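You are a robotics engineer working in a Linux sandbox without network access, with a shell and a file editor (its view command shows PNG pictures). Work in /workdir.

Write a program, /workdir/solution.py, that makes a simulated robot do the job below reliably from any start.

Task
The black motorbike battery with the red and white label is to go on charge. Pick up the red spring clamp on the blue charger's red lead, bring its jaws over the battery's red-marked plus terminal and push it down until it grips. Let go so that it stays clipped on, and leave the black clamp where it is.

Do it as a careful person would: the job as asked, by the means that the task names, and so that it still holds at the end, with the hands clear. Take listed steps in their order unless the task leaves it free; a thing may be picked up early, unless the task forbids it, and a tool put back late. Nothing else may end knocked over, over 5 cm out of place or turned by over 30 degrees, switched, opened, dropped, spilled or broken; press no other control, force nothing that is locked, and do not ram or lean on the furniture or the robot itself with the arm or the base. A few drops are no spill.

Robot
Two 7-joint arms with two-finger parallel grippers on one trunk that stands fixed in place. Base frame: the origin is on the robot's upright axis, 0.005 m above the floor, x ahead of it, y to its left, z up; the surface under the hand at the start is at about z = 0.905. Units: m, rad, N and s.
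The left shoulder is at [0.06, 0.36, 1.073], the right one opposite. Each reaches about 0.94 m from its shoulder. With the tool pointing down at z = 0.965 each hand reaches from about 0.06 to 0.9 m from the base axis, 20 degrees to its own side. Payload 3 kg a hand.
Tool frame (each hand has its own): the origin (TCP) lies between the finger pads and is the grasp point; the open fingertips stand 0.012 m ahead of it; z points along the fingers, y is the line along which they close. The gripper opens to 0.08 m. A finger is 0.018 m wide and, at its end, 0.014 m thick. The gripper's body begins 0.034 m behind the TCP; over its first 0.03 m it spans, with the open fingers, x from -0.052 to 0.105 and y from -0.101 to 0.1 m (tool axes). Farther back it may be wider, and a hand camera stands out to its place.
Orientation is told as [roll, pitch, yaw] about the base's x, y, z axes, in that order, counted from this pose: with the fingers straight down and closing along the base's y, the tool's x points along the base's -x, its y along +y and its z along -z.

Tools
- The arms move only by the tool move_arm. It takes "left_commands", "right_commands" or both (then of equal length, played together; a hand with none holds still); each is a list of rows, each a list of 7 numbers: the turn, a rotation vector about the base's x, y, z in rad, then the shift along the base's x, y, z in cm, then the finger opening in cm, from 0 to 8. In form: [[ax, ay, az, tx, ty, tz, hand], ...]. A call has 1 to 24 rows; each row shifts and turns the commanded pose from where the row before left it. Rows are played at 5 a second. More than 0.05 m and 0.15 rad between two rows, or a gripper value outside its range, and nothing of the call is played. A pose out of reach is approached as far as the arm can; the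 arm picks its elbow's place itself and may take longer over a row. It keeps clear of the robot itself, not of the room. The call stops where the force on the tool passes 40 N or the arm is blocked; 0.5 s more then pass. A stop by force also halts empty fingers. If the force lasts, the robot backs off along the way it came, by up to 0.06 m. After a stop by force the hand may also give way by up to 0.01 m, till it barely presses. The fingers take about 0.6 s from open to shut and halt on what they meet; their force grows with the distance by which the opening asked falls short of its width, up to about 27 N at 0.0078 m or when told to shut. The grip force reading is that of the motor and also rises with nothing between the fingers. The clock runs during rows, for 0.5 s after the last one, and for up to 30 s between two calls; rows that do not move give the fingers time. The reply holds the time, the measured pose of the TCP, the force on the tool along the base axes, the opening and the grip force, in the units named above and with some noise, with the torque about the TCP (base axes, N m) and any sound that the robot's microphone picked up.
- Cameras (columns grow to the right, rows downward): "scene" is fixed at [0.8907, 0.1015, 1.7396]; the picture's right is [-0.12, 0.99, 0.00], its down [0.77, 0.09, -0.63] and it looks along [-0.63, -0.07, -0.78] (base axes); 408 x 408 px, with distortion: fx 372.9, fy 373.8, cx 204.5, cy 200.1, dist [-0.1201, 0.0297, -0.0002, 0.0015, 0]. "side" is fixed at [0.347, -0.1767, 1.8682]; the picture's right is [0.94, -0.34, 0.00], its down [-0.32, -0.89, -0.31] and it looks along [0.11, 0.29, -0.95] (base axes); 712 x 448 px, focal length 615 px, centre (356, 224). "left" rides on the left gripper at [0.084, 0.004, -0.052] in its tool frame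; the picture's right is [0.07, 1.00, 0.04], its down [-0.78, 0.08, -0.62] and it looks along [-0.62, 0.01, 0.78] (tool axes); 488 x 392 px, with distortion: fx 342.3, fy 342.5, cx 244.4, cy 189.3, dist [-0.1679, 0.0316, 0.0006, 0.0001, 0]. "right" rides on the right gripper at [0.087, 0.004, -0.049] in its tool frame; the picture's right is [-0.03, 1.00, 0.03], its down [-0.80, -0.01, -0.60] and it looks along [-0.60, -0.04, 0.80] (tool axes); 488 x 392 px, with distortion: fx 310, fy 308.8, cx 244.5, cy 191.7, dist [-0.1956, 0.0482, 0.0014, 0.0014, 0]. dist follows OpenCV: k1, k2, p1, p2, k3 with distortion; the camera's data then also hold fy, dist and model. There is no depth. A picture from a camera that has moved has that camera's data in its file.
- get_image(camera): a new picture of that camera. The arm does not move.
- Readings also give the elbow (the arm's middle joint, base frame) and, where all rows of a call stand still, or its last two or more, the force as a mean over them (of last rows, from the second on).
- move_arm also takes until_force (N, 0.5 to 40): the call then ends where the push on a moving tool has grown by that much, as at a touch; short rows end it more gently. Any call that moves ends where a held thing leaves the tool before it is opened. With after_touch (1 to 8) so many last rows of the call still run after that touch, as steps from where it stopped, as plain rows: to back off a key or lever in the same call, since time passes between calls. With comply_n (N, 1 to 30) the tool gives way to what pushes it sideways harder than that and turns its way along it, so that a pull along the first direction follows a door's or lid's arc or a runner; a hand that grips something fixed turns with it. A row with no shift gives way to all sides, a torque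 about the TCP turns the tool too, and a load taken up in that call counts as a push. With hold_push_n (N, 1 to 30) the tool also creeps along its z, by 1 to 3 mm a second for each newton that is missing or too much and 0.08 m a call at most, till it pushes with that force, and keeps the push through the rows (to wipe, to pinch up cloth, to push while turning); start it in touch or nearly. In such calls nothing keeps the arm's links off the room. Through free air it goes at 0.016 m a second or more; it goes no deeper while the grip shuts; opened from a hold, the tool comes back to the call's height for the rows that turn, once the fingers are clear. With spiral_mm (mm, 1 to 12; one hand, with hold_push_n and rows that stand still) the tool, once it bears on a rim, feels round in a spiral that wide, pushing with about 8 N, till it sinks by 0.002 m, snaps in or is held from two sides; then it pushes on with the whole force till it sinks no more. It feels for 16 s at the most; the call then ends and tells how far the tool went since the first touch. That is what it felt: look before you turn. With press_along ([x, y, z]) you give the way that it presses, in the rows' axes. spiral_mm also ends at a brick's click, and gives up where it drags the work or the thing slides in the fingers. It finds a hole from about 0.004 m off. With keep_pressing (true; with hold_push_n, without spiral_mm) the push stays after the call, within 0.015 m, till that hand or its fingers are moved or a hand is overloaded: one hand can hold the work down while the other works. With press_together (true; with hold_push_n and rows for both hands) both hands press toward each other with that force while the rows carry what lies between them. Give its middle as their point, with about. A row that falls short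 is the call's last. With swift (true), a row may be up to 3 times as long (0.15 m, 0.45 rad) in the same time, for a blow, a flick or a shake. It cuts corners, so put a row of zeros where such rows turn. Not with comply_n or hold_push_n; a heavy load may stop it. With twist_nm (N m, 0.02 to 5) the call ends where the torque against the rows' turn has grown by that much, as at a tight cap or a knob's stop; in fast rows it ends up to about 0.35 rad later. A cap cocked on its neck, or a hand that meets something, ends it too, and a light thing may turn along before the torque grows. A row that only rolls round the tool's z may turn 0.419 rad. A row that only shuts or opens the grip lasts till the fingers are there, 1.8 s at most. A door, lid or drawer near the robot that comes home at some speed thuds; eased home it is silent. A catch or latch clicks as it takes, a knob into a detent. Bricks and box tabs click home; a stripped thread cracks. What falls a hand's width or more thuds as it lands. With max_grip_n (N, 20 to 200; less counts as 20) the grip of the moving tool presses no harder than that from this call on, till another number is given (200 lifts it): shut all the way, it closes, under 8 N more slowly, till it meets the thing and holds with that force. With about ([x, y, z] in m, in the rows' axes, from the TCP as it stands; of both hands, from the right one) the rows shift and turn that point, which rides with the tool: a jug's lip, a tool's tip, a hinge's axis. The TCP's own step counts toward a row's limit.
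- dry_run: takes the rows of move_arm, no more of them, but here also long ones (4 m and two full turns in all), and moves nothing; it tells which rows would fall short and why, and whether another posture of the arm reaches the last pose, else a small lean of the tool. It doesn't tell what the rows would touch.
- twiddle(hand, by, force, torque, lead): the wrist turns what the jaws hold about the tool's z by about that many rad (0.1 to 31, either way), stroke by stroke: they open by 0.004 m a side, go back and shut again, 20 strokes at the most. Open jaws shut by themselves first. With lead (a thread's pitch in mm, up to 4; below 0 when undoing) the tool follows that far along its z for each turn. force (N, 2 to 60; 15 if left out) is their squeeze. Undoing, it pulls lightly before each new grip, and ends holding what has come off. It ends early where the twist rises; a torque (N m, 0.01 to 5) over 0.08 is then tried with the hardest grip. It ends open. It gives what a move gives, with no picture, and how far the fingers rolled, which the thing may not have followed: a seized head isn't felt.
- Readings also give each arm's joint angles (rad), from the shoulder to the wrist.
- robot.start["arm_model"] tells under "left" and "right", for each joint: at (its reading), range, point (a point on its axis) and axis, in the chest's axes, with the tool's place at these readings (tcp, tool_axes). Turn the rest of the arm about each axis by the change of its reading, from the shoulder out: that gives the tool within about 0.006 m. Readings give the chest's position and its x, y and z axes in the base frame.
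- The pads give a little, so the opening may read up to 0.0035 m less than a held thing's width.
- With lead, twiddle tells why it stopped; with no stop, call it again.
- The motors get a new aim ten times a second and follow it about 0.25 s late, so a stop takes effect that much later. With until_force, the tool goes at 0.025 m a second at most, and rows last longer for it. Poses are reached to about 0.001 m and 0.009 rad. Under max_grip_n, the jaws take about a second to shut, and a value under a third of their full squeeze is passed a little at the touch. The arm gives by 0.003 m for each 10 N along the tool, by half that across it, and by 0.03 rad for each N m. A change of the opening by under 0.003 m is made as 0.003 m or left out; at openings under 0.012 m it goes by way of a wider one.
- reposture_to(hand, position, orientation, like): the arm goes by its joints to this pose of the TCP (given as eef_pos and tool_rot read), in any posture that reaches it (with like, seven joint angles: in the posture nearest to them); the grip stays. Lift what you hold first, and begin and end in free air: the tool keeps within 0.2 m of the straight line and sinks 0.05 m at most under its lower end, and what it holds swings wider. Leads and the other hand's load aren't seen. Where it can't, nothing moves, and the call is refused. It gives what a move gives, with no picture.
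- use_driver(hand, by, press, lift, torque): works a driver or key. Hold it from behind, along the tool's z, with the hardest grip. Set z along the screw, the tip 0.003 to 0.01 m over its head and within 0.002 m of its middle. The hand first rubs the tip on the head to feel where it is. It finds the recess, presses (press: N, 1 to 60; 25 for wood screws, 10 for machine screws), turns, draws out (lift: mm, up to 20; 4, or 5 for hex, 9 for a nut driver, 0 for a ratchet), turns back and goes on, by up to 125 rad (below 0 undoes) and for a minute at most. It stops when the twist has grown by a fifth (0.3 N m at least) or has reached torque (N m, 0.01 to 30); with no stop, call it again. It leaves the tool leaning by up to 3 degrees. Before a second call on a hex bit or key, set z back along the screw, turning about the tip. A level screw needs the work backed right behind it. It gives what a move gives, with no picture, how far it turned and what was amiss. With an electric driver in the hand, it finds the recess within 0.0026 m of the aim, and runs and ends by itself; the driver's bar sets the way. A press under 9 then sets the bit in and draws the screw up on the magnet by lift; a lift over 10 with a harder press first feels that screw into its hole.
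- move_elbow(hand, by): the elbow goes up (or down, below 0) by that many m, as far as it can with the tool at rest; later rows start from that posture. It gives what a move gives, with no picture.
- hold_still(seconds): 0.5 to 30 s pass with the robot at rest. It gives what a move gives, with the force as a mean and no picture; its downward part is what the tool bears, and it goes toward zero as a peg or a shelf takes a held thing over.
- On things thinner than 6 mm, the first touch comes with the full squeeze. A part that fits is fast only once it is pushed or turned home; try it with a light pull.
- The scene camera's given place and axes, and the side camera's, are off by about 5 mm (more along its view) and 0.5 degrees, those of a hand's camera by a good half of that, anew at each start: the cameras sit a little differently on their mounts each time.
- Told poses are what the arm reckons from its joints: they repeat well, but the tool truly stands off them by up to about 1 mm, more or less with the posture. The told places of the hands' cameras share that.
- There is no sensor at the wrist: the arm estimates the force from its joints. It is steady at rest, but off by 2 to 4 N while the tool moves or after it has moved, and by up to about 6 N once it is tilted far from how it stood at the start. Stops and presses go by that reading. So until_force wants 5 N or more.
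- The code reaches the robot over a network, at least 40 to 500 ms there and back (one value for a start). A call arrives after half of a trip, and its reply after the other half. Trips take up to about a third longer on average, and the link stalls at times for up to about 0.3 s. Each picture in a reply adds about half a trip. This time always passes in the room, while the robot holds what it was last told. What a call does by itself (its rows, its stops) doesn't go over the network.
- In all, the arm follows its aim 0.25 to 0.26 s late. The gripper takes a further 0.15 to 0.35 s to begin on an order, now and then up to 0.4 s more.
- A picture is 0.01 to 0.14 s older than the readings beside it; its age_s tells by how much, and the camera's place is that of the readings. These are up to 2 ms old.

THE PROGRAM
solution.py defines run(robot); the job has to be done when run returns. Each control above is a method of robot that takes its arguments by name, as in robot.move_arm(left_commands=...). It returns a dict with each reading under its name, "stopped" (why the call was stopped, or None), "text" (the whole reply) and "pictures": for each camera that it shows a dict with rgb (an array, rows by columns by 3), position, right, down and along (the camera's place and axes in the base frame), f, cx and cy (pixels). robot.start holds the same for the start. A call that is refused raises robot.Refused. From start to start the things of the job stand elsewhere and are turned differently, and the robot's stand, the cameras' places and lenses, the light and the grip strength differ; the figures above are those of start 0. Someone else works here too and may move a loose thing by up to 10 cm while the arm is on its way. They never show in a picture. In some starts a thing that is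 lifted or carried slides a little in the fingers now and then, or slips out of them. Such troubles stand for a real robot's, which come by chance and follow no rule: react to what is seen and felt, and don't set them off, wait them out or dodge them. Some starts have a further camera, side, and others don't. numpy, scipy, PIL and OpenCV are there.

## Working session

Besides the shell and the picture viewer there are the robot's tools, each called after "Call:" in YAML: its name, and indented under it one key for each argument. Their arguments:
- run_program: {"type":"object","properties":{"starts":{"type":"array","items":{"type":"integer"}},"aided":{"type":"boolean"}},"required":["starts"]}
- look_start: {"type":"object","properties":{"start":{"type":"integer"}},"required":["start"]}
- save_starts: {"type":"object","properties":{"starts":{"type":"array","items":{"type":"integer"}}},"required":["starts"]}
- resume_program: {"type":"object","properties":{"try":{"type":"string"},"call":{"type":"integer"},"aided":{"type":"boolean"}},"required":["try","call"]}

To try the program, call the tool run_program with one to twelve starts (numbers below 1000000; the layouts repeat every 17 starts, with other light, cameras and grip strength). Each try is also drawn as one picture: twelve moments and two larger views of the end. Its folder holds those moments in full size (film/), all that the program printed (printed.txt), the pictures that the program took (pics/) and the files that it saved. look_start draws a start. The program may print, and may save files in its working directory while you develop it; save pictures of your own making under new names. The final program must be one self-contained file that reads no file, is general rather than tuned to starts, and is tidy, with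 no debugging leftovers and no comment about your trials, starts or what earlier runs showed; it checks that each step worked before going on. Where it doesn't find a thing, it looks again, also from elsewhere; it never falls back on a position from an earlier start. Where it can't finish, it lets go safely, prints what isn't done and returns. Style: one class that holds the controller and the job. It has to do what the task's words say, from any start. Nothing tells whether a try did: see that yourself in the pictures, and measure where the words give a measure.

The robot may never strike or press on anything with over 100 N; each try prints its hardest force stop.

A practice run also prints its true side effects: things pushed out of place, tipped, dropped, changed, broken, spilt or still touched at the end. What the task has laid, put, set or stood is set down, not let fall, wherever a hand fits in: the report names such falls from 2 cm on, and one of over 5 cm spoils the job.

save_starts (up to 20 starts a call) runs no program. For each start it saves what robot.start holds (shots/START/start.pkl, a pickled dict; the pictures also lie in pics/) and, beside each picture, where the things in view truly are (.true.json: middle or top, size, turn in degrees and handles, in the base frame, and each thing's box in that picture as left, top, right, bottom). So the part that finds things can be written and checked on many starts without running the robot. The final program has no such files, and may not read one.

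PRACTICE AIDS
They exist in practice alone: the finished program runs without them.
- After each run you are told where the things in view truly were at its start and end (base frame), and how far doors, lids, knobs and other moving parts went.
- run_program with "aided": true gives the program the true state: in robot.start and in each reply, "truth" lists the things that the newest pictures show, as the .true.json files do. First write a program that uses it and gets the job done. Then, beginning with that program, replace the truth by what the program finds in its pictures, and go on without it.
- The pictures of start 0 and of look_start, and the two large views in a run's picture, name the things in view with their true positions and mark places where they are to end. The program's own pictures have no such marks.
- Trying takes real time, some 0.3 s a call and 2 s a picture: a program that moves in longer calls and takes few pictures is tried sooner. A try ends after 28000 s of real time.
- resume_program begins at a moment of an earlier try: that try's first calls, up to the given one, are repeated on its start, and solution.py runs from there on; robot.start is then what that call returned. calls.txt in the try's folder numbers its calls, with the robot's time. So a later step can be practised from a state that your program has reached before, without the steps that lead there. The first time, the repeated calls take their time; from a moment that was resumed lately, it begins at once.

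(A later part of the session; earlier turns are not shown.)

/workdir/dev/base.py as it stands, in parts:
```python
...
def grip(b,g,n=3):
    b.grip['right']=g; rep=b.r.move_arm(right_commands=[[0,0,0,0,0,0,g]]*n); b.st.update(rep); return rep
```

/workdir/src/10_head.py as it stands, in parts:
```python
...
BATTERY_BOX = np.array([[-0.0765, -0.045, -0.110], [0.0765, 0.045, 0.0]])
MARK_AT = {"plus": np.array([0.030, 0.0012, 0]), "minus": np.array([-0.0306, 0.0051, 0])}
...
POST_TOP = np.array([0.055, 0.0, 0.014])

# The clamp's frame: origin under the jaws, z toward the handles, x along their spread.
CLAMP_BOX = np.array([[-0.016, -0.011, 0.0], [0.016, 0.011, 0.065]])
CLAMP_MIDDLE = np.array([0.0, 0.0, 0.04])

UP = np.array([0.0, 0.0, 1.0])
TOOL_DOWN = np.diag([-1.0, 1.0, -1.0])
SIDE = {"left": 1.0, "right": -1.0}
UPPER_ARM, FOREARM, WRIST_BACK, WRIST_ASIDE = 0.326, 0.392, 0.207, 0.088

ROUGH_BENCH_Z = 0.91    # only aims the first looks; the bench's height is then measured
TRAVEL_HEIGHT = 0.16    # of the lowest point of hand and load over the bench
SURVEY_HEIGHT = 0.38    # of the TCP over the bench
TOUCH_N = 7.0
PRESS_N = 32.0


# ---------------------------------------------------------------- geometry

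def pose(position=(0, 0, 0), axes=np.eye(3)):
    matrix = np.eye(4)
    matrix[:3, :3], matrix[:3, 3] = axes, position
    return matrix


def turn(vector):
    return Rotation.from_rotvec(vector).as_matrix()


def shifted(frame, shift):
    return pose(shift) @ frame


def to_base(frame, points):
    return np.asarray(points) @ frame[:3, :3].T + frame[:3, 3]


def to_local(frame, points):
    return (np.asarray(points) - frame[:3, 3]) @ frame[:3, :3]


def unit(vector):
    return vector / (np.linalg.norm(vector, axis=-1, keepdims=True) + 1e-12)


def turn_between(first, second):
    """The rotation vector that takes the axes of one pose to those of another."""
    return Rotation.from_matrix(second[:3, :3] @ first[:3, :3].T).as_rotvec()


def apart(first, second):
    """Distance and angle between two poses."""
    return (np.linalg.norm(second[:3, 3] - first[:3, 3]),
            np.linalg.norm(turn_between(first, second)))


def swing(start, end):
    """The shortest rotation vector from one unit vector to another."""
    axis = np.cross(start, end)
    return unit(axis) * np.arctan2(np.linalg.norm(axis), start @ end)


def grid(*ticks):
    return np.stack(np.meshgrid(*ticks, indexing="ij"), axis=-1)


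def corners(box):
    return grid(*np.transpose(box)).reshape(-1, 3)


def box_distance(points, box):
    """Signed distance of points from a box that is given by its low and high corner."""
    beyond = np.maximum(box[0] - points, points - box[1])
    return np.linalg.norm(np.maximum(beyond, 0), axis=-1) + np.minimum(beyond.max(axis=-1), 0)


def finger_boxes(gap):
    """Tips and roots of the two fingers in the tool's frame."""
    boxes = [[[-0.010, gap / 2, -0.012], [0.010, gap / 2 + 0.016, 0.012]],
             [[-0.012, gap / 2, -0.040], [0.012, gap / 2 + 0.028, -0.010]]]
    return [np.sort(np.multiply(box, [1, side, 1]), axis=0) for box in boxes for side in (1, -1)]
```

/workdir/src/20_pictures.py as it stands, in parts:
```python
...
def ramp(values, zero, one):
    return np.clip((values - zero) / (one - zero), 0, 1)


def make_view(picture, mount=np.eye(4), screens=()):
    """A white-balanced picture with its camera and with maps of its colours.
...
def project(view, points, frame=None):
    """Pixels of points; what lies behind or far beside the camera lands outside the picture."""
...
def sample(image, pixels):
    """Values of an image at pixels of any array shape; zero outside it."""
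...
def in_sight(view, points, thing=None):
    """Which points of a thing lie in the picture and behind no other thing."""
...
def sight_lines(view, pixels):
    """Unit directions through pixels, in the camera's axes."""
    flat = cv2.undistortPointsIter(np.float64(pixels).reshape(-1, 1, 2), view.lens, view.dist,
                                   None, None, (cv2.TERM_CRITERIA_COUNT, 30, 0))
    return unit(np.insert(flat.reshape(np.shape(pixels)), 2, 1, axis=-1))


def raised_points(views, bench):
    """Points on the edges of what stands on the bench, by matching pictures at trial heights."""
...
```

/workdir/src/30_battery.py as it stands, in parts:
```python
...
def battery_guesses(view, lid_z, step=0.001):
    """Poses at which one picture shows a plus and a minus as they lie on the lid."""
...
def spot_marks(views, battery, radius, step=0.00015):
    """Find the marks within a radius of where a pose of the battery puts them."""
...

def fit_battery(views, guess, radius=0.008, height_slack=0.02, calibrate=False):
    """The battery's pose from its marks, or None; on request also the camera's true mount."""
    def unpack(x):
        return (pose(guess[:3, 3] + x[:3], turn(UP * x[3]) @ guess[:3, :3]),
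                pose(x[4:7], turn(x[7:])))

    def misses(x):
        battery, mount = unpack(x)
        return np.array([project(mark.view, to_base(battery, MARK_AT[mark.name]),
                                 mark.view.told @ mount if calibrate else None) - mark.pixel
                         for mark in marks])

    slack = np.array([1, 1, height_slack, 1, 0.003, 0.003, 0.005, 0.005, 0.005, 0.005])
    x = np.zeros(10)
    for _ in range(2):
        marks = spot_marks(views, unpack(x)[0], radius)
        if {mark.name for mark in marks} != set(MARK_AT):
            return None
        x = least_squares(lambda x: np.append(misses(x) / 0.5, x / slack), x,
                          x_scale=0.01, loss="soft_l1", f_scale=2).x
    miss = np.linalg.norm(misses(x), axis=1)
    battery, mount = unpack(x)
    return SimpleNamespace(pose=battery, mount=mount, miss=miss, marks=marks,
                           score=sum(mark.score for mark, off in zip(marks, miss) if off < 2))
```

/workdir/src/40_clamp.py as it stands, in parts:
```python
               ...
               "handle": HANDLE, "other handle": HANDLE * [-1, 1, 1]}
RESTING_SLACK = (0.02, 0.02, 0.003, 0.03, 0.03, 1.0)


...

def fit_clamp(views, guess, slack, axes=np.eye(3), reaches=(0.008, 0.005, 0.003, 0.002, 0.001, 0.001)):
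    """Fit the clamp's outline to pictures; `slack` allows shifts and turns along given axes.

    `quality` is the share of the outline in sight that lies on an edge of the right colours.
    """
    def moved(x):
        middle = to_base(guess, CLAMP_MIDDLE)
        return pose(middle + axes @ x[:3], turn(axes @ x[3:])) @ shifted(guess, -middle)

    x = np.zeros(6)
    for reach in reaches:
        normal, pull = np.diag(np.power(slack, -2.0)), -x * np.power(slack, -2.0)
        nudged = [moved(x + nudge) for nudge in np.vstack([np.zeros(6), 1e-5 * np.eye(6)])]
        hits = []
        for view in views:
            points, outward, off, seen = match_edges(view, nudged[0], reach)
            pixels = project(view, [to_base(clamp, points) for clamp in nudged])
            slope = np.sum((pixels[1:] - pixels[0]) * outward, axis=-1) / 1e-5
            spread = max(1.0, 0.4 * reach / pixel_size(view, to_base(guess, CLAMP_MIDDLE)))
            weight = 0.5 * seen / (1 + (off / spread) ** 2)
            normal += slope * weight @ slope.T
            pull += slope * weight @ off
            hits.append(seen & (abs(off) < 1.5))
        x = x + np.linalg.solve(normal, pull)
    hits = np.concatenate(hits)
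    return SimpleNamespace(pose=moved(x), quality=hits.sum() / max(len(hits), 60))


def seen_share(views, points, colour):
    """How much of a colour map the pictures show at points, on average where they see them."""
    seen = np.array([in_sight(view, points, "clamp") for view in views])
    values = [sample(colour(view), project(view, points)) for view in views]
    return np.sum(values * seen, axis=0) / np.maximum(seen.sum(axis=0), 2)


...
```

```bash
cd /workdir && python3 - <<'E'
s=open('src/10_head.py').read()
a=s.index("# The clamp's frame"); b=s.index('# ---------------------------------------------------------------- geometry')
s=s[:a]+'''# The clamp's frame: origin under the jaws, z toward the handles, x along their spread.
CLAMP_BOX = np.array([[-0.016, -0.011, 0.0], [0.016, 0.011, 0.065]])
CLAMP_MIDDLE = np.array([0.0, 0.0, 0.04])
RESTING_SLACK = (0.02, 0.02, 0.003, 0.03, 0.03, 1.0)    # shifts and turns along the base's axes
HELD_SLACK = (0.01, 0.003, 0.01, 0.005, 0.2, 0.005)     # the same along the tool's axes
GOOD_FIT = 0.65

UP = np.array([0.0, 0.0, 1.0])
TOOL_DOWN = np.diag([-1.0, 1.0, -1.0])
SIDE = {"right": -1.0, "left": 1.0}
WRIST_BACK, WRIST_ASIDE = 0.207, 0.088    # from the TCP to the wrist joint
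EASY_STRETCH = 0.68                       # from the shoulder to the wrist joint
EASY_TWIST = 2.5                          # of the hand from the middle of its range
WIDE_OPEN = 0.08

ROUGH_BENCH_Z = 0.91    # only aims the first looks; the bench's height is then measured
SEARCH_CENTRES = [(0.53, 0.0), (0.68, 0.05), (0.40, 0.05), (0.55, 0.22), (0.55, -0.22)]
TRAVEL_HEIGHT = 0.155   # of the lowest point of hand and load over the bench
HOVER = 0.05            # of the open hand over its grasp
TOUCH_N = 7.0
PRESS_N = 32.0
ATTEMPTS = 12


'''+s[b:]
s+='''

def hand_boxes(eye, gap):
    """Fingers, body, cable box, camera, bracket and wrist in the tool's frame."""
    return finger_boxes(gap) + [np.array(box) for box in (
        [[-0.030, -0.103, -0.120], [0.030, 0.103, -0.034]],
        [[-0.055, -0.020, -0.092], [-0.030, 0.020, -0.045]],
        eye + [[-0.012, -0.025, -0.040], [0.028, 0.025, 0.004]],
        [[0.030, -0.020, -0.105], [0.080, 0.020, -0.070]],
        [[-0.050, -0.095, -0.300], [0.050, 0.095, -0.110]])]


def tilt_of(axis):
    return np.arccos(np.clip(axis[2], -1, 1))


def heading(vector):
    return np.arctan2(vector[1], vector[0])


def wrapped(angle):
    return (angle + np.pi) % (2 * np.pi) - np.pi
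'''
open('src/10_head.py','w').write(s)

s=open('src/30_battery.py').read()
a=s.index('def fit_battery')
s=s[:a]+'''def fit_battery(views, guess, height_slack=0.02, calibrate=False):
    """The battery's pose from its marks, or None; on request also the camera's true mount."""
    def unpack(x):
        return (pose(guess[:3, 3] + x[:3], turn(UP * x[3]) @ guess[:3, :3]),
                pose(x[4:7], turn(x[7:])))

    def misses(x):
        battery, mount = unpack(x)
        return np.array([project(mark.view, to_base(battery, MARK_AT[mark.name]),
                                 mark.view.told @ mount if calibrate else None) - mark.pixel
                         for mark in marks])

    slack = np.array([1, 1, height_slack, 1, 0.004, 0.004, 0.006, 0.005, 0.005, 0.005])
    x = np.zeros(10)
    for radius in (0.02, 0.012):
        marks = spot_marks(views, unpack(x)[0], radius)
        if not marks:
            return None
        x = least_squares(lambda x: np.append(misses(x) / 0.7, x / slack), x,
                          x_scale=0.01, loss="soft_l1", f_scale=2).x
    marks = [mark for mark, miss in zip(marks, misses(x)) if np.linalg.norm(miss) < 3]
    if len(marks) < 3 or {mark.name for mark in marks} != set(MARK_AT):
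        return None
    battery, mount = unpack(x)
    return SimpleNamespace(pose=battery, mount=mount, marks=marks)


def find_battery(views, lid_z):
    """The pose of the battery on which the pictures agree best, or None."""
    guesses = sorted((guess for view in views for guess in battery_guesses(view, lid_z)),
                     key=lambda guess: -guess[0])
    fits = [(score, fit_battery(views, guess)) for score, guess in guesses[:8]]
    ranked = [(score * sum(mark.score - 0.8 for mark in fit.marks), fit.pose)
              for score, fit in fits if fit and abs(fit.pose[2, 3] - lid_z) < 0.04]
    return max(ranked, key=lambda entry: entry[0])[1] if ranked else None
'''
open('src/30_battery.py','w').write(s)

s=open('src/40_clamp.py').read()
s=s.replace('RESTING_SLACK = (0.02, 0.02, 0.003, 0.03, 0.03, 1.0)\n','')
s=s.replace('''def fit_clamp(views, guess, slack, axes=np.eye(3), reaches=(0.008, 0.005, 0.003, 0.002, 0.001, 0.001)):''','''def fit_clamp(views, guess, slack=RESTING_SLACK, axes=np.eye(3)):''').replace('for reach in reaches:','for reach in (0.008, 0.005, 0.003, 0.002, 0.001, 0.001):')
s=s.replace('quality=hits.sum() / max(len(hits), 60))','''quality=hits.sum() / max(len(hits), 60),
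                           hidden=len(hits) < 60)''')
a=s.index('def seen_share')
s=s[:a]+'''def seen_share(views, images, points):
    """The mean of one image a view at points, over the views that have them in sight."""
    seen = np.array([in_sight(view, points, "clamp") for view in views])
    values = [sample(image, project(view, points)) for view, image in zip(views, images)]
    return np.sum(values * seen, axis=0) / np.maximum(seen.sum(axis=0), 2)


def thick_red(view):
    """Red patches that are wider than the lead."""
    disc = cv2.getStructuringElement(cv2.MORPH_ELLIPSE, (7, 7))
    return cv2.morphologyEx(view.red, cv2.MORPH_OPEN, disc)


def red_spots(views, places, count):
    """Places, well apart, where the pictures agree on a thick red thing, best with copper by it."""
    images = []
    for view in views:
        copper = cv2.erode(view.warm * ramp(view.hue, 0.12, 0.22), np.ones((2, 2)))
        near_copper = cv2.dilate(copper, np.ones((35, 35)))
        images.append(cv2.GaussianBlur(thick_red(view), (0, 0), 2) * (0.5 + 0.5 * near_copper))
    score = seen_share(views, images, places)
    spots = []
    while len(spots) < count and score.max() > 0.3:
        spots.append(places[score.argmax()])
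        score[np.linalg.norm((places - spots[-1])[:, :2], axis=1) < 0.04] = 0
    return spots


def resting_guesses(views, spot, ground):
    """The likeliest poses near a spot of a clamp that stands, lies flat or lies on edge."""
    red = np.vstack([grid([-0.011, 0.011], [-0.005, 0.005], [0.026]).reshape(-1, 3),
                     grid([-0.010, 0.010], [0], [0.044]).reshape(-1, 3),
                     grid([-0.014, 0.014], [0], [0.062]).reshape(-1, 3)])
    copper = grid([-0.009, 0.009], [-0.007, 0.007], [0.002]).reshape(-1, 3)
    probes = [(red, [thick_red(view) + 0.3 * view.red for view in views]),
              (copper, [0.6 * view.warm - 0.3 * view.red for view in views])]
    ticks = np.arange(-0.024, 0.025, 0.004)
    middles = (grid(ticks, ticks, [0]) + [*spot[:2], ground]).reshape(-1, 1, 3)
    for tip, span in (([0, 0, 0], 1), ([np.pi / 2, 0, 0], 2), ([0, np.pi / 2, 0], 2)):
        axes = turn(np.outer(np.arange(0, span, 1 / 12) * np.pi, UP)) @ turn(tip)
        height = -((corners(CLAMP_BOX) - CLAMP_MIDDLE) @ axes[0, 2]).min()
        feet = middles + UP * height - axes @ CLAMP_MIDDLE
        score = sum(seen_share(views, images, feet[:, :, None] + points @ axes.transpose(0, 2, 1))
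                    .mean(axis=-1) for points, images in probes)
        place, way = np.unravel_index(score.argmax(), score.shape)
        yield pose(feet[place, way], axes[way])


def find_clamp(views, battery):
    """The pose of the red clamp anywhere on the bench or on the battery, or None."""
    lid = battery[2, 3]
    bench = lid + BATTERY_BOX[0, 2]
    heights = np.array([0.012, 0.027, 0.042])
    on_bench = grid(np.arange(0.2, 1.0, 0.005), np.arange(-0.55, 0.55, 0.005), bench + heights)
    on_lid = to_base(battery, grid(*(np.arange(-half, half, 0.005) for half in (0.08, 0.05)), heights))
    guesses = [guess for places, ground, count in ((on_bench, bench, 5), (on_lid, lid + 0.007, 2))
               for spot in red_spots(views, places.reshape(-1, 3), count)
               for guess in resting_guesses(views, spot, ground)]
    fits = sorted((fit_clamp(views, guess) for guess in guesses), key=lambda fit: -fit.quality)
    fits = [fit_clamp(views, fit.pose) for fit in fits[:3]]
    best = max(fits, key=lambda fit: fit.quality, default=None)
    return best.pose if best and best.quality > GOOD_FIT else None
'''
open('src/40_clamp.py','w').write(s)
E
cat > src/50_job.py <<'E'
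# ---------------------------------------------------------------- the job

class ClampJob:
    """Drives one arm at a time. A step that fails raises RuntimeError and is tried afresh."""

    def __init__(self, robot):
        self.robot = robot
        self.readings = dict(robot.start)
        self.arms = {}
        for name, side in SIDE.items():
            tool = self.tool(name)
            model = robot.start["arm_model"][name]
            self.arms[name] = SimpleNamespace(
                name=name, side=side, aim=tool, opening=WIDE_OPEN, mount=np.eye(4), calibrated=False,
                shoulder=np.add(robot.start["chest position"], model["point"][0]),
                camera=np.linalg.inv(tool) @ make_view(robot.start["pictures"][name]).told)
        self.arm = self.arms["right"]
        self.bench = ROUGH_BENCH_Z
        self.battery = None
        self.clamp = None           # where it last rested
        self.grip = None            # the clamp's pose in the tool's frame while it is held
        self.clipped = False
        self.views = []             # of the latest survey
        self.clutter = np.zeros((0, 3))
        self.blocked = []           # poses of the tool that a touch kept it from

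    # ------------------------------------------------------------ moving

    def tool(self, name=None):
        name = name or self.arm.name
        axes = Rotation.from_euler("xyz", self.readings[f"{name}_tool_rot"]).as_matrix()
        return pose(self.readings[f"{name}_eef_pos"], axes @ TOOL_DOWN)

    def gap(self):
        return self.readings[f"{self.arm.name}_finger_gap"]

    def yaw_and_lean(self, tool, arm):
        """The tool's yaw within the wrist's range, its twist from mid-range, and its lean."""
        lean = swing(-UP, tool[:3, 2])
        middle = heading(tool[:3, 3] - arm.shoulder) - arm.side * np.pi / 4
        twist = wrapped(heading(turn(-lean) @ -tool[:3, 0]) - middle)
        return middle + twist, twist, lean

    def path(self, start, goal, count):
        """Poses from start to goal that turn the hand the way round that its wrist allows."""
        ends = []
        for end in (start, goal):
            yaw, _, lean = self.yaw_and_lean(end, self.arm)
            ends.append([*end[:3, 3], *lean, yaw])
        return [pose(at[:3], turn(at[3:6]) @ turn(UP * at[6]) @ TOOL_DOWN)
                for at in np.linspace(*ends, count + 1)]

    def rows(self, poses):
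        return [[*turn_between(a, b).tolist(), *((b - a)[:3, 3] * 100).tolist(),
                 float(self.arm.opening * 100)] for a, b in zip(poses, poses[1:])]

    def move(self, goal, step=None, **options):
        """Move straight to a pose, `step` metres a row. Returns the last reply."""
        step = step or (0.04 if self.grip is None else 0.02)
        coarse = self.path(self.arm.aim, goal, 8)
        distance, angle = np.max([apart(a, b) for a, b in zip(coarse, coarse[1:])], axis=0) * 8
        count = max(1, int(np.ceil(max(distance / step, angle / min(0.13, 6 * step)))))
        rows = self.rows(self.path(self.arm.aim, goal, count))
        for first in range(0, count, 24):
            reply = self.robot.move_arm(**{f"{self.arm.name}_commands": rows[first:first + 24]},
                                        **options)
            self.readings.update(reply)
            self.arm.aim = self.tool()
            if reply["stopped"]:
                break
        else:
            if apart(goal, self.tool())[0] < 0.004:
                self.arm.aim = goal
        if self.grip is not None and (self.gap() < 0.012 or "left the tool" in str(reply["stopped"])):
            self.grip = None
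            raise RuntimeError("the clamp slipped out of the fingers")
        return reply

    def go(self, goal, step=None, **options):
        """Move through free air."""
        stopped = self.move(goal, step, **options)["stopped"]
        if stopped or apart(goal, self.tool())[0] > 0.015:
            raise RuntimeError(f"the hand did not get through: {stopped or 'out of reach'}")

    def set_fingers(self, opening):
        if opening > 0:
            self.grip = None
        self.arm.opening = opening
        self.move(self.arm.aim)

    def boxes(self, arm, gap):
        return hand_boxes((arm.camera @ arm.mount)[:3, 3], gap)

    def lowest(self, tool, grip):
        points = np.vstack([corners(box) for box in self.boxes(self.arm, WIDE_OPEN)])
        if grip is not None:
            points = np.vstack([points, to_base(grip, corners(CLAMP_BOX))])
        return to_base(tool, points)[:, 2].min()

    def route(self, start, goal, grip):
        """Poses over start and goal between which hand and load pass above the battery."""
        hang = max(tool[2, 3] - self.lowest(tool, grip) for tool in self.path(start, goal, 6))
        level = self.bench + TRAVEL_HEIGHT + hang
        return [shifted(end, UP * max(0, level - end[2, 3])) for end in (start, goal)]

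    def travel(self, goal):
        """Rise, then go to a pose, or to above it if it lies low."""
        for stop in self.route(self.arm.aim, goal, self.grip):
            if max(apart(stop, self.arm.aim)) > 0.001:
                self.go(stop)

    def in_reach(self, stops):
        poses = [self.arm.aim]
        for stop in stops:
            poses += self.path(poses[-1], stop, 3)[1:]
        try:
            reply = self.robot.dry_run(**{f"{self.arm.name}_commands": self.rows(poses)})
        except self.robot.Refused:
            return False
        return "fall short" not in reply["text"]

    def take_arm(self, arm):
        """Park the other arm out of the way and go on with this one."""
        self.arm, = (other for other in self.arms.values() if other is not arm)
        try:
            self.travel(pose([0.40, 0.58 * self.arm.side, ROUGH_BENCH_Z + 0.37], TOOL_DOWN))
        finally:
            self.arm = arm

    # ------------------------------------------------------------ looking

    def look(self):
        picture = self.robot.get_image(camera=self.arm.name)["pictures"][self.arm.name]
        screens = [("finger", self.tool(), box) for box in finger_boxes(self.gap())]
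        if self.grip is not None:
            screens.append(("clamp", self.tool() @ self.grip, CLAMP_BOX))
        if self.battery is not None:
            screens.append(("battery", self.battery, BATTERY_BOX))
        return make_view(picture, self.arm.mount, screens)

    def viewpoint(self, target, axes, distance, row=0.4):
        """A pose that shows a point on a row of the picture, leaning as far as the reach needs."""
        view = make_view(self.robot.start["pictures"][self.arm.name])
        line = sight_lines(view, np.multiply(view.warm.shape[::-1], [0.5, row]))
        offset = axes @ to_base(self.arm.camera @ self.arm.mount, line * distance)
        outward = unit(np.cross(target - self.arm.shoulder, UP))
        for lean in turn(np.outer(np.arange(0, 0.8, 0.04), outward)):
            tool = pose(target - lean @ offset, lean @ axes)
            tool[2, 3] += max(0, self.bench + TRAVEL_HEIGHT - self.lowest(tool, self.grip))
            if self.stretch(tool, self.arm) < EASY_STRETCH:
                break
        return tool

    def look_from(self, tools):
        views = []
        for tool in tools:
            self.travel(tool)
            views.append(self.look())
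        return views

    def survey(self, centre):
        """Four pictures of the bench round a place, from high up."""
        spread = [(0.07, -0.06), (-0.04, -0.08), (-0.07, 0.06), (0.04, 0.08)]
        self.views = self.look_from(self.viewpoint(np.append(at, self.bench), TOOL_DOWN, 0.48)
                                    for at in np.add(centre, spread))

    def search_centres(self, last_seen):
        return ([] if last_seen is None else [last_seen[:2, 3]]) + SEARCH_CENTRES

    def locate_battery(self):
        for centre in self.search_centres(self.battery):
            self.survey(centre)
            battery = find_battery(self.views, self.bench - BATTERY_BOX[0, 2])
            if battery is not None and not self.arm.calibrated:
                battery = self.calibrate_on(battery)
            if battery is not None:
                self.battery, self.bench = battery, battery[2, 3] + BATTERY_BOX[0, 2]
                for view in self.views:
                    view.frame = view.told @ self.arm.mount
                    view.screens = [screen for screen in view.screens if screen[0] != "battery"]
                    view.screens.append(("battery", battery, BATTERY_BOX))
                return
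        raise RuntimeError("the battery was not found")

    def calibrate_on(self, battery):
        """See the lid's marks from several sides: that tells how the camera truly sits."""
        side = self.arm.side
        turns = [[0, 0, 0.6 * side], [0.3, 0, 0], [-0.3, 0, 0], [0, 0, -1.7 * side]]
        views = self.look_from(self.viewpoint(battery[:3, 3], turn(vector) @ TOOL_DOWN, 0.22)
                               for vector in turns)
        fit = fit_battery(views, battery, calibrate=True)
        if fit is None or len(fit.marks) < 7:
            return None
        self.arm.mount, self.arm.calibrated = fit.mount, True
        return fit.pose

    def locate_clamp(self):
        """Find the clamp in a survey made right over it, and what stands round it."""
        clamp = find_clamp(self.views, self.battery)
        centres = iter(self.search_centres(self.clamp))
        for _ in SEARCH_CENTRES:
            centre = next(centres) if clamp is None else clamp[:2, 3]
            self.survey(centre)
            clamp = find_clamp(self.views, self.battery)
            if clamp is not None and np.linalg.norm(clamp[:2, 3] - centre) < 0.06:
                points = raised_points(self.views, self.bench)
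                other = ((box_distance(to_local(clamp, points), CLAMP_BOX) > 0.02)
                         & (box_distance(to_local(self.battery, points), BATTERY_BOX) > 0.02))
                self.clamp, self.clutter = clamp, points[other]
                return
        raise RuntimeError("the red clamp was not found")

    def measure_grip(self, view):
        """See how the clamp sits in the fingers now."""
        tool = self.tool()
        fits = []
        for pitch, drop in product((0, 0.2, -0.2, 0.45, -0.45), (0, 0.012)):
            guess = tool @ pose([0, 0, drop], turn([0, pitch, 0])) @ self.grip
            fits.append(fit_clamp([view], guess, HELD_SLACK, tool[:3, :3]))
            if fits[-1].quality > 0.8:
                break
        best = max(fits, key=lambda fit: fit.quality)
        if best.quality > 0.5:
            self.grip = np.linalg.inv(tool) @ best.pose
        elif not best.hidden:
            raise RuntimeError("the clamp is not seen in the fingers")

    def measure_battery(self, axes):
        """See the marks with the hand turned as it will press, so that camera errors cancel."""
        for distance, spread in ((0.16, 0.035), (0.27, 0.06), (0.18, 0.045), (0.20, 0.02)):
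            views = self.look_from(
                self.viewpoint(self.battery[:3, 3] + way * spread * axes[:, 1], axes, distance, 0.27)
                for way in (-1, 1))
            self.measure_grip(views[-1])
            fit = fit_battery(views, self.battery, height_slack=0.002)
            if fit is not None and distance < 0.25:
                self.battery = fit.pose
                return
            moved = find_battery(views, self.battery[2, 3])
            if moved is not None:
                self.battery = moved
        raise RuntimeError("the battery's marks are not in sight")

    # ------------------------------------------------------------ planning

    def stretch(self, tool, arm):
        wrist = to_base(tool, [0, 0, -WRIST_BACK])
        inward = arm.shoulder + 0.15 * UP - wrist
        wrist += WRIST_ASIDE * unit(inward - tool[:3, 2] * (inward @ tool[:3, 2]))
        return np.linalg.norm(wrist - arm.shoulder)

    def strain(self, tool, arm):
        """A cost for a pose near the end of the arm's reach or of the wrist's range."""
        return ((max(0, self.stretch(tool, arm) - EASY_STRETCH + 0.01) / 0.01) ** 2
                + (max(0, abs(self.yaw_and_lean(tool, arm)[1]) - EASY_TWIST) / 0.1) ** 2)

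    def obstacles(self):
        """Points of the battery and of the clutter, with what stands under them."""
        lid = grid(*(np.linspace(low, high, 16) for low, high in BATTERY_BOX.T[:2]), [0.0])
        posts = grid([-0.062, -0.048, 0.048, 0.062], [-0.007, 0.007], [POST_TOP[2]])
        battery = to_base(self.battery, np.vstack([lid.reshape(-1, 3), posts.reshape(-1, 3)]))
        tops = np.vstack([battery, np.unique(np.round(self.clutter / 0.005), axis=0) * 0.005])
        points = np.vstack([tops - UP * depth for depth in (0, 0.025, 0.05, 0.08)])
        return points[points[:, 2] > self.bench + 0.01]

    def crowding(self, tool, boxes, obstacles):
        """A cost for boxes of the hand coming near other things or into the bench."""
        if min(to_base(tool, corners(box))[:, 2].min() for box in boxes) < self.bench + 0.001:
            return np.inf
        local = to_local(tool, obstacles)
        local = local[np.linalg.norm(local[:, :2], axis=1) < 0.15]
        room = min(box_distance(local, box).min(initial=1) for box in boxes)
        return 8 * ramp(room, 0.02, 0) ** 2 + 30 * ramp(room, 0.002, -0.008)

    def on_post(self, yaw):
        return pose(to_base(self.battery, POST_TOP), turn(UP * yaw))

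    def presses(self, arm, grip, tool):
        """(cost, pose) of the tool with the clamp upright on the post, the easiest first."""
        yaw = self.yaw_and_lean(tool, arm)[0]
        first = yaw - self.yaw_and_lean(self.on_post(0) @ np.linalg.inv(grip), arm)[0]
        options = []
        for change in np.arange(-1, 1, 1 / 8) * np.pi:
            press = self.on_post(first + change) @ np.linalg.inv(grip)
            cost = self.strain(shifted(press, UP * 0.04), arm)
            options.append((cost + 0.3 * abs(self.yaw_and_lean(press, arm)[0] - yaw), press))
        return sorted(options, key=lambda option: option[0])

    def grasp_pose(self, hold):
        """The tool at a hold on the resting clamp, with the fingertips off the bench."""
        tool = self.clamp @ hold
        ground = to_base(self.clamp, corners(CLAMP_BOX))[:, 2].min()
        tips = to_base(tool, corners(finger_boxes(0)[0]))[:, 2].min()
        return shifted(tool, UP * max(0, max(ground, self.bench) + 0.002 - tips))

    def grasps(self, arm):
        """Ways to take the clamp from above, the best first."""
        obstacles = self.obstacles()
        options = []
        for quarter, pitch, height in product(range(4), GRASP_PITCHES, (0.045, 0.054)):
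            hold = pose(UP * height, turn(UP * quarter * np.pi / 2) @ turn([0, pitch, 0]) @ TOOL_DOWN)
            tool = self.grasp_pose(hold)
            if tilt_of(-tool[:3, 2]) > 0.9:
                continue
            width = 2 * CLAMP_BOX[1, 1 - quarter % 2]
            cost = (self.crowding(tool, self.boxes(arm, width + FINGER_ROOM), obstacles)
                    + self.strain(shifted(tool, UP * TRAVEL_HEIGHT), arm)
                    + 2 * abs(pitch) + 0.5 * (quarter % 2 == 0) + 80 * (height - 0.045)
                    + 0.2 * abs(self.yaw_and_lean(tool, arm)[1])
                    + sum(6 * (np.less(apart(tool, other), (0.02, 0.15))).all() for other in self.blocked))
            onward = self.presses(arm, np.linalg.inv(hold), tool)[0][0] if abs(pitch) < 1 else np.inf
            options.append(SimpleNamespace(cost=cost + min(onward, DETOUR_COST), hold=hold, width=width))
        return sorted(options, key=lambda option: option.cost)

    def plan_press(self):
        """The tool's pose for pressing with the present grip, or None."""
        if tilt_of(-self.grip[:3, 2]) > 1.1:
            return None
        boxes, obstacles = self.boxes(self.arm, self.gap() + FINGER_ROOM), self.obstacles()
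        options = [(cost + self.crowding(press, boxes, obstacles), press)
                   for cost, press in self.presses(self.arm, self.grip, self.arm.aim)]
        return self.first_in_reach(options)

    def first_in_reach(self, options):
        for cost, tool in sorted(options, key=lambda option: option[0])[:12]:
            if cost < 30 and self.in_reach([*self.route(self.arm.aim, tool, self.grip), tool]):
                return tool
        return None

    # ------------------------------------------------------------ steps

    def choose_grasp(self):
        """See where things are and pick a grasp, changing arms if the other is much better placed."""
        for may_change in (True, False):
            self.locate_battery()
            self.locate_clamp()
            options = self.grasps(self.arm)
            other, = (arm for arm in self.arms.values() if arm is not self.arm)
            if not (may_change and options[0].cost > 8 and self.grasps(other)[0].cost < options[0].cost - 6):
                break
            self.take_arm(other)
        for grasp in options[:12]:
            tool = self.grasp_pose(grasp.hold)
            if np.isfinite(grasp.cost) and self.in_reach([shifted(tool, UP * TRAVEL_HEIGHT), tool]):
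                return grasp
        raise RuntimeError("no grasp of the clamp is in reach")

    def follow_clamp(self, views, allowance):
        """Refine the clamp's pose from nearer; it has to be about where it was."""
        views.append(self.look())
        latest = fit_clamp(views[-1:], self.clamp)
        if not latest.hidden:
            if latest.quality < 0.55 or apart(latest.pose, self.clamp)[0] > allowance:
                raise RuntimeError("the clamp is no longer where it was seen")
            self.clamp = fit_clamp(views, self.clamp).pose

    def pick_up(self):
        grasp = self.choose_grasp()
        self.arm.opening = grasp.width + FINGER_ROOM
        self.travel(shifted(self.grasp_pose(grasp.hold), UP * 2 * HOVER))
        views = []
        for height in (HOVER, 0):
            self.follow_clamp(views, 0.012)
            tool = self.grasp_pose(grasp.hold)
            self.go(shifted(tool, UP * (self.arm.aim[2, 3] - tool[2, 3])))
            if self.move(shifted(tool, UP * height), 0.02, until_force=TOUCH_N)["stopped"]:
                if self.tool()[2, 3] > tool[2, 3] + 0.005:
                    self.blocked.append(tool)
                    raise RuntimeError("the hand touched something on its way down to the clamp")
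        self.follow_clamp(views, 0.006)
        self.set_fingers(0)
        if abs(self.gap() - grasp.width) > 0.005:
            self.set_fingers(grasp.width + FINGER_ROOM)
            raise RuntimeError("the fingers did not close on the clamp")
        self.grip = pose(to_local(self.tool(), self.clamp[:3, 3]), grasp.hold[:3, :3].T)
        self.travel(self.arm.aim)
        self.measure_grip(self.look())

    def seat_on_post(self):
        """Lower the jaws onto the middle of the plus post until they touch it."""
        correction = np.zeros(3)
        for _ in range(4):
            yaw = heading((self.tool() @ self.grip)[:3, 0])
            goal = shifted(self.on_post(yaw) @ np.linalg.inv(self.grip), correction)
            self.go(shifted(goal, UP * (self.arm.aim[2, 3] - goal[2, 3])), 0.01)
            touched = self.move(shifted(goal, UP * 0.005), 0.01, until_force=TOUCH_N)["stopped"]
            touched = touched or self.move(shifted(goal, UP * -0.010), 0.0015, until_force=TOUCH_N)["stopped"]
            self.measure_grip(self.look())
            clamp = self.tool() @ self.grip
            miss = (clamp - self.on_post(yaw))[:3, 3]
            if touched and np.hypot(*miss[:2]) < 0.001 and abs(miss[2]) < 0.005 and tilt_of(clamp[:3, 2]) < 0.04:
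                return
            correction = np.clip((goal - self.tool())[:3, 3], -0.0015, 0.0015) * [1, 1, 0]
            self.go(shifted(self.arm.aim, UP * (0.008 + max(0, -miss[2]))), 0.01)
        raise RuntimeError("the jaws did not come to rest on the plus post")

    def press_home(self):
        """Push until the clamp grips: it snaps, or it holds against a light pull."""
        reply = self.move(shifted(self.arm.aim, UP * -0.0285), 0.0012, until_force=PRESS_N)
        if not reply["stopped"]:
            self.move(self.tool())
        seated = self.tool()
        self.move(shifted(seated, UP * 0.003))
        held_down = self.tool()[2, 3] - seated[2, 3] < 0.0007
        self.move(seated)
        if not (held_down or "snap" in str(reply.get("heard"))):
            raise RuntimeError("the clamp did not grip the post")

    def clip_on(self):
        press = self.plan_press()
        if press is None:
            self.set_down()
            raise RuntimeError("the clamp had to be set down for a better grip")
        self.measure_battery(press[:3, :3])
        self.travel(self.on_post(heading((press @ self.grip)[:3, 0])) @ np.linalg.inv(self.grip))
        self.seat_on_post()
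        self.press_home()
        self.let_go()

    def let_go(self):
        self.clamp = self.tool() @ self.grip
        self.set_fingers(self.gap() + FINGER_ROOM)
        self.go(shifted(self.arm.aim, UP * 0.07), 0.02)

    def set_down(self):
        """Put the held clamp on a free part of the bench, lying if it cannot be stood up."""
        boxes = self.boxes(self.arm, self.gap() + FINGER_ROOM)
        obstacles = self.obstacles()
        home = to_base(self.clamp, CLAMP_MIDDLE)
        options = []
        for shift, tip, change in product(grid([0, -0.06, -0.12], [-0.07, 0, 0.07], [0]).reshape(-1, 3),
                                          (0, 1, -1), (0, np.pi / 2, -np.pi / 2, np.pi)):
            spot = home + shift
            yaw = heading(spot - self.arm.shoulder) + change
            pitch = np.arctan2(*-self.grip[[0, 2], 2])
            axes = turn(UP * yaw) @ turn([0, tip * np.pi / 2 - pitch, 0]) @ TOOL_DOWN
            tool = pose(spot, axes)
            tool[2, 3] += self.bench - to_base(tool @ self.grip, corners(CLAMP_BOX))[:, 2].min()
            if spot[0] > 0.38 and tilt_of(-axes[:, 2]) < 0.9:
                handles_away = (tool @ self.grip)[:3, 2] @ unit(spot - self.arm.shoulder)
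                cost = (self.crowding(shifted(tool, UP * 0.002), boxes + [ELBOW_ROOM], obstacles)
                        + self.strain(shifted(tool, UP * TRAVEL_HEIGHT), self.arm)
                        + abs(tip) * (4 + 3 * handles_away) + 0.2 * abs(change) + 3 * shift[0] + 3 * abs(shift[1]))
                options.append((cost, tool))
        tool = self.first_in_reach(options)
        if tool is None:
            tool = self.clamp @ np.linalg.inv(self.grip)
        self.travel(tool)
        self.move(shifted(tool, UP * -0.012), 0.02, until_force=TOUCH_N)
        self.let_go()

    def stays_on(self):
        """With the hand clear, look whether the clamp stands on the plus post."""
        views = [self.look()]
        self.go(shifted(self.arm.aim, UP * 0.05 + 0.05 * unit((self.arm.shoulder - self.arm.aim[:3, 3]) * [1, 1, 0])))
        fit = fit_clamp(views + [self.look()], self.clamp)
        return (fit.quality > 0.5 and tilt_of(fit.pose[:3, 2]) < 0.1
                and apart(fit.pose, self.on_post(0))[0] < 0.005)

    def run(self):
        self.take_arm(self.arm)
        for _ in range(ATTEMPTS):
            try:
                if self.grip is None:
                    self.pick_up()
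                self.clip_on()
                if self.stays_on():
                    print("The red clamp is clipped to the plus terminal.")
                    return
                print("Trying again: the clamp did not stay on the post")
            except (RuntimeError, self.robot.Refused) as trouble:
                print(f"Trying again: {trouble}")
        if self.grip is not None:
            self.set_down()
        print("Not done: the red clamp is not clipped to the plus terminal.")


def run(robot):
    ClampJob(robot).run()
E
python3 - <<'E'
s=open('/workdir/src/10_head.py').read()
s=s.replace('TOUCH_N = 7.0','''FINGER_ROOM = 0.022     # by which the open fingers stand wider than the clamp
GRASP_PITCHES = (0, 0.15, -0.15, 0.3, -0.3, 0.5, -0.5, -0.8, -0.92, 1.57, -1.57)
DETOUR_COST = 15        # of setting the clamp down to grip it anew
ELBOW_ROOM = np.array([[-0.06, -0.06, -0.03], [0.06, 0.06, -0.01]])
TOUCH_N = 7.0''')
open('/workdir/src/10_head.py','w').write(s)
E
cat > dev/trace.py <<'E'


# ======== development tracing (not part of the final program)
import pickle as _pk, sys as _sys, time as _time, traceback as _tb, os as _os
np.set_printoptions(precision=2, suppress=True, linewidth=220)
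_LOG=[]; _T={}
class _Spy:
    def __init__(s,r): s._r=r; s.start=r.start; s.Refused=r.Refused; s.note(r.start)
    def note(s,rep):
        for t in rep.get('truth',[]) or []: _T[t['name']]=t
    def __getattr__(s,n):
        f=getattr(s._r,n)
        def g(**k):
            rep=f(**k); s.note(rep)
            if n=='get_image': s.pic=rep['pictures'][k['camera']]
            if n=='dry_run' and 'fall short' in rep['text']: print('   dry:',rep['text'][:160].replace('\n',' '))
            if n=='move_arm' and (rep['stopped'] or rep.get('heard')): print('   t=%.1f'%rep['time_s'],'STOP',str(rep['stopped'])[:100],'| heard',rep.get('heard'),k.get('until_force'))
            return rep
        return g
def _true():
    if 'motorbike battery' not in _T or 'red charging clamp' not in _T: return None
    b=_T['motorbike battery'];c=_T['red charging clamp']
    return pose([*b['centre'][:2],b['foot_top_z'][0]+.11],turn(UP*np.radians(b['yaw']))),c
def _wrap(name):
    f=getattr(ClampJob,name)
    def g(self,*a,**k):
        t0=_time.process_time(); r=f(self,*a,**k); tr=_true(); x=''
        if name=='look':
            _LOG.append(dict(tag=_sys._getframe(1).f_code.co_name if _sys._getframe(1).f_code.co_name!='look_from' else _sys._getframe(2).f_code.co_name,cam=self.arm.name,pic=self.robot.pic,truth=list(_T.values()),tool=self.tool(),grip=self.grip,battery=self.battery,clamp=self.clamp,mount=self.arm.mount,screens=list(r.screens),st={k:v for k,v in self.readings.items() if k not in('pictures','truth','arm_model')})); return r
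        if name in('locate_battery','measure_battery'): x=f'{self.battery[:3,3]*1e3} yaw {np.degrees(heading(self.battery[:3,0])):.1f}'+(f' err {(self.battery-tr[0])[:3,3]*1e3}' if tr else '')
        if name=='calibrate_on': x=f'{r is not None} {self.arm.mount[:3,3]*1e3} {np.degrees(turn_between(np.eye(4),self.arm.mount))}'
        if name in('locate_clamp','follow_clamp'): m=to_base(self.clamp,[0,0,.0325]); x=f'{m*1e3} z {self.clamp[:3,2]} y {self.clamp[:3,1]} q {_Q[-1]:.2f}'+(f' err {(m-tr[1]["centre"])*1e3} tilt {tr[1]["tilt"]}' if tr else '')
        if name=='grasps': x=a[0].name+' '+' | '.join(f'{o.cost:.1f} w{o.width*1e3:.0f} h{o.hold[2,3]*1e3:.0f} p{np.arctan2(o.hold[2,0],-o.hold[2,2]):.2f} yaw{self.yaw_and_lean(self.grasp_pose(o.hold),a[0])[0]:.1f}' for o in r[:4])
        if name=='measure_grip': c=self.tool()@self.grip; x=f'foot {self.grip[:3,3]*1e3} pitch {np.degrees(np.arctan2(*-self.grip[[0,2],2])):.1f} q {_Q[-1]:.2f} miss {(c-self.on_post(0))[:3,3]*1e3} tilt {np.degrees(tilt_of(c[:3,2])):.1f}'+(f' TRUE miss {(tr[1]["centre"]-to_base(tr[0],POST_TOP)-UP*.0325)*1e3} tilt {tr[1]["tilt"]}' if tr else '')
        if name=='plan_press': x='None' if r is None else f'yaw {self.yaw_and_lean(r,self.arm)[0]:.2f} lean {self.yaw_and_lean(r,self.arm)[2]} stretch {self.stretch(r,self.arm):.3f}'
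        if name=='set_fingers': x=f'{a} gap {self.gap()} F {self.readings[self.arm.name+"_gripper_force"]}'
        if name=='stays_on': x=f'{r} q {_Q[-1]:.2f}'
        print('t=%.1f'%self.readings['time_s'],name,'(%.1fs)'%(_time.process_time()-t0),x); return r
    setattr(ClampJob,name,g)
for _n in 'look locate_battery measure_battery calibrate_on locate_clamp follow_clamp grasps measure_grip plan_press set_fingers stays_on press_home set_down'.split(): _wrap(_n)
_Q=[0]; _fc=fit_clamp
def fit_clamp(*a,**k):
    r=_fc(*a,**k); _Q.append(r.quality); return r
def _main(job): job.run()
def run(robot):
    _sys.stdout=open('out.txt','w')
    try: _main(ClampJob(_Spy(robot)))
    except Exception: _tb.print_exc(file=_sys.stdout)
    finally:
        _pk.dump(_LOG,open('log.pkl','wb')); _sys.stdout.close(); _sys.stdout=_sys.__stdout__
        print(''.join(l for l in open('out.txt') if not l.startswith(('t=','   ')))[-600:])
E
cat > dev/build.sh <<'E'
#!/bin/bash
# usage: build.sh [extra files...]
cd /workdir
python3 - "$@" <<'P'
import glob,sys
s='\n\n'.join(open(f).read().rstrip('\n')+'\n' for f in sorted(glob.glob('src/*.py')))
for f in sys.argv[1:]: s+=open(f).read()
open('solution.py','w').write(s); compile(s,'solution.py','exec'); print(len(s.splitlines()),'lines')
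P
E
chmod +x dev/build.sh; dev/build.sh dev/trace.py
```

```text
1045 lines
```

Call:
run_program:
  starts: [0,26,3]
  aided: true

```text
start 0: the program ran to its end; ended at 84 s after 60 calls; force stops 0; side effects: none; picture: runs/011_start0/film.png
truly, at the start (base frame, m): motorbike battery middle [0.491, 0.099, 0.967], turned 108.0 degrees; tail light bulb middle [0.55, 0.297, 0.928], turned -133.0 degrees; black charging clamp middle [0.574, 0.216, 0.937], turned -88.0 degrees; spark test button middle [0.6, 0.397, 0.941], slid to -0.0 (shut 0.0, open 0.005); used spark plug middle [0.516, 0.439, 0.953], turned -88.0 degrees; battery pack middle [0.532, -0.257, 0.934], turned -94.0 degrees; battery pack middle [0.577, -0.149, 0.934], turned -92.0 degrees; fuse middle [0.52, 0.221, 0.907], turned -110.0 degrees; new spark plug middle [0.514, 0.479, 0.953], turned -88.0 degrees; spark plug stand middle [0.515, 0.459, 0.924], turned -88.0 degrees; red charging clamp middle [0.584, -0.053, 0.937], turned -88.0 degrees; plug blast button middle [0.595, 0.527, 0.945], slid to -0.0 (shut 0.0, open 0.005); open parts bin middle [0.936, 0.214, 1.22], turned -88.0 degrees; black charging lead middle [0.725, 0.19, 0.909]; sooty spark plug middle [0.513, 0.519, 0.953], turned -88.0 degrees; tester switch middle [0.783, -0.171, 0.975], turned to -0.0 degrees (shut 0.0, open 50.0)
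truly, at the end (base frame, m): motorbike battery middle [0.491, 0.099, 0.967], turned 108.0 degrees; red charging clamp middle [0.474, 0.151, 1.062], turned -88.0 degrees; black charging clamp middle [0.574, 0.216, 0.937], turned -88.0 degrees; fuse middle [0.52, 0.221, 0.907], turned -110.0 degrees; tail light bulb middle [0.55, 0.297, 0.928], turned -133.0 degrees; red charging lead middle [0.68, 0.063, 0.949]; sooty spark plug middle [0.513, 0.519, 0.953], turned -88.0 degrees; new spark plug middle [0.514, 0.479, 0.953], turned -88.0 degrees; used spark plug middle [0.516, 0.439, 0.953], turned -88.0 degrees; plug blast button middle [0.595, 0.527, 0.945], slid to -0.0 (shut 0.0, open 0.005); battery pack middle [0.577, -0.149, 0.934], turned -92.0 degrees; spark plug stand middle [0.515, 0.459, 0.924], turned -88.0 degrees; black charging lead middle [0.725, 0.19, 0.909]; spark test button middle [0.6, 0.397, 0.941], slid to -0.0 (shut 0.0, open 0.005); charger voltage dial middle [0.784, 0.059, 0.965], turned to 0.0 degrees (shut 0.0, open 60.0); battery charger switch middle [0.786, -0.016, 0.998], turned to -0.0 degrees (shut 0.0, open 50.0)
truly, parts that move: spark test button slides from 0 (shut) to 5 (open) mm: -0 at the start, -0 to -0 on the way, -0 at the end; plug blast button slides from 0 (shut) to 5 (open) mm: -0 at the start, -0 to -0 on the way, -0 at the end; tester switch turns from 0 (shut) to 50 (open) degrees: -0 at the start, -0 to -0 on the way, -0 at the end; battery charger switch turns from 0 (shut) to 50 (open) degrees: -0 at the start, -0 to -0 on the way, -0 at the end; charger voltage dial turns from 0 (shut) to 60 (open) degrees: 0 at the start, 0 to 0 on the way, 0 at the end; socket drawer slides from 0 (shut) to 416 (open) mm: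 0 at the start, 0 to 0 on the way, 0 at the end
The red clamp is clipped to the plus terminal.

start 26: the program ran to its end; ended at 78 s after 61 calls; force stops 0; side effects: none; picture: runs/011_start26/film.png
truly, at the start (base frame, m): motorbike battery middle [0.749, 0.073, 0.973], turned -167.0 degrees; tail light bulb middle [0.688, 0.188, 0.934], turned -69.0 degrees; black charging clamp middle [0.756, 0.185, 0.943], turned -86.0 degrees; fuse middle [0.704, 0.26, 0.913], turned -132.0 degrees; used spark plug middle [0.688, 0.406, 0.959], turned -86.0 degrees; battery pack middle [0.737, -0.311, 0.94], turned -27.0 degrees; new spark plug middle [0.685, 0.445, 0.959], turned -86.0 degrees; battery pack middle [0.774, -0.18, 0.94], turned -90.0 degrees; spark plug stand middle [0.687, 0.425, 0.93], turned -86.0 degrees; spark test button middle [0.774, 0.367, 0.947], slid to -0.0 (shut 0.0, open 0.005)
truly, at the end (base frame, m): motorbike battery middle [0.749, 0.073, 0.973], turned -167.0 degrees; red charging clamp middle [0.695, 0.061, 1.068], turned -86.0 degrees; tail light bulb middle [0.688, 0.188, 0.934], turned -69.0 degrees; black charging clamp middle [0.756, 0.185, 0.943], turned -86.0 degrees; red charging lead middle [0.895, 0.01, 0.966]; battery pack middle [0.774, -0.18, 0.94], turned -90.0 degrees; fuse middle [0.704, 0.26, 0.913], turned -132.0 degrees; battery charger switch middle [0.977, -0.039, 1.003], turned to -0.0 degrees (shut 0.0, open 50.0); charger voltage dial middle [0.971, 0.036, 0.971], turned to 0.0 degrees (shut 0.0, open 60.0); black charging lead middle [0.908, 0.165, 0.914]; socket middle [0.491, 0.751, 0.926], turned -86.0 degrees; spark test button middle [0.774, 0.367, 0.947], slid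 to -0.0 (shut 0.0, open 0.005); ring terminal middle [1.096, 0.051, 1.208], turned -109.0 degrees; battery pack middle [0.737, -0.311, 0.94], turned -27.0 degrees; sooty spark plug middle [0.682, 0.485, 0.959], turned -86.0 degrees; battery charger middle [1.037, 0.051, 1.007], turned -86.0 degrees
truly, parts that move: spark test button slides from 0 (shut) to 5 (open) mm: -0 at the start, -0 to -0 on the way, -0 at the end; charger voltage dial turns from 0 (shut) to 60 (open) degrees: 0 at the start, 0 to 0 on the way, 0 at the end; battery charger switch turns from 0 (shut) to 50 (open) degrees: -0 at the start, -0 to -0 on the way, -0 at the end; tester switch turns from 0 (shut) to 50 (open) degrees: -0 at the start, -0 to -0 on the way, -0 at the end
The red clamp is clipped to the plus terminal.

start 3: the program ran to its end; ended at 92 s after 56 calls; force stops 0; side effects: none; picture: runs/011_start3/film.png
truly, at the start (base frame, m): motorbike battery middle [0.434, -0.035, 0.973], turned 1.0 degrees; M6 x 20 bolt middle [0.925, 0.236, 1.21], turned -98.0 degrees; open parts bin middle [0.93, 0.191, 1.226], turned -89.0 degrees; open parts bin middle [0.927, 0.343, 1.226], turned -89.0 degrees; M6 x 20 bolt middle [0.934, 0.195, 1.21], turned -68.0 degrees; M6 x 20 bolt middle [0.928, 0.159, 1.21], turned -97.0 degrees; black charging clamp middle [0.567, 0.199, 0.943], turned -89.0 degrees; M6 x 20 bolt middle [0.966, 0.237, 1.21], turned -110.0 degrees; spark test button middle [0.596, 0.38, 0.947], slid to -0.0 (shut 0.0, open 0.005); battery pack middle [0.538, -0.291, 0.94], turned -73.0 degrees; ring terminal middle [0.933, 0.084, 1.208], turned -82.0 degrees; battery pack middle [0.565, -0.166, 0.94], turned -93.0 degrees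; 5 a fuses drawer middle [0.934, -0.233, 1.247], slid to 0.0 (shut 0.0, open 0.112); tail light bulb middle [0.478, 0.3, 0.934], turned -145.0 degrees; tester switch middle [0.77, -0.191, 0.981], turned to -0.0 degrees (shut 0.0, open 50.0); black charging lead middle [0.718, 0.17, 0.915]
truly, at the end (base frame, m): motorbike battery middle [0.434, -0.035, 0.973], turned 1.0 degrees; red charging clamp middle [0.489, -0.034, 1.068], turned -90.0 degrees; battery pack middle [0.565, -0.166, 0.94], turned -93.0 degrees; red charging lead middle [0.677, -0.039, 0.954]; sooty spark plug middle [0.511, 0.503, 0.959], turned -89.0 degrees; battery pack middle [0.538, -0.291, 0.94], turned -73.0 degrees; new spark plug middle [0.512, 0.463, 0.959], turned -89.0 degrees; used spark plug middle [0.513, 0.423, 0.959], turned -89.0 degrees; battery charger switch middle [0.776, -0.036, 1.004], turned to -0.0 degrees (shut 0.0, open 50.0); black charging clamp middle [0.567, 0.199, 0.943], turned -89.0 degrees; plug blast button middle [0.593, 0.51, 0.951], slid to -0.0 (shut 0.0, open 0.005); spark plug stand middle [0.512, 0.443, 0.93], turned -89.0 degrees; tester switch middle [0.77, -0.191, 0.981], turned to -0.0 degrees (shut 0.0, open 50.0); socket middle [0.335, 0.78, 0.926], turned -89.0 degrees; charger voltage dial middle [0.775, 0.039, 0.971], turned to 0.0 degrees (shut 0.0, open 60.0); soldering iron middle [0.575, 0.814, 0.95], turned -89.0 degrees
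truly, parts that move: spark test button slides from 0 (shut) to 5 (open) mm: -0 at the start, -0 to -0 on the way, -0 at the end; 5 a fuses drawer slides from 0 (shut) to 112 (open) mm: 0 at the start, 0 to 0 on the way, 0 at the end; tester switch turns from 0 (shut) to 50 (open) degrees: -0 at the start, -0 to -0 on the way, -0 at the end; plug blast button slides from 0 (shut) to 5 (open) mm: -0 at the start, -0 to -0 on the way, -0 at the end; battery charger switch turns from 0 (shut) to 50 (open) degrees: -0 at the start, -0 to -0 on the way, -0 at the end; charger voltage dial turns from 0 (shut) to 60 (open) degrees: 0 at the start, 0 to 0 on the way, 0 at the end
The red clamp is clipped to the plus terminal.
```

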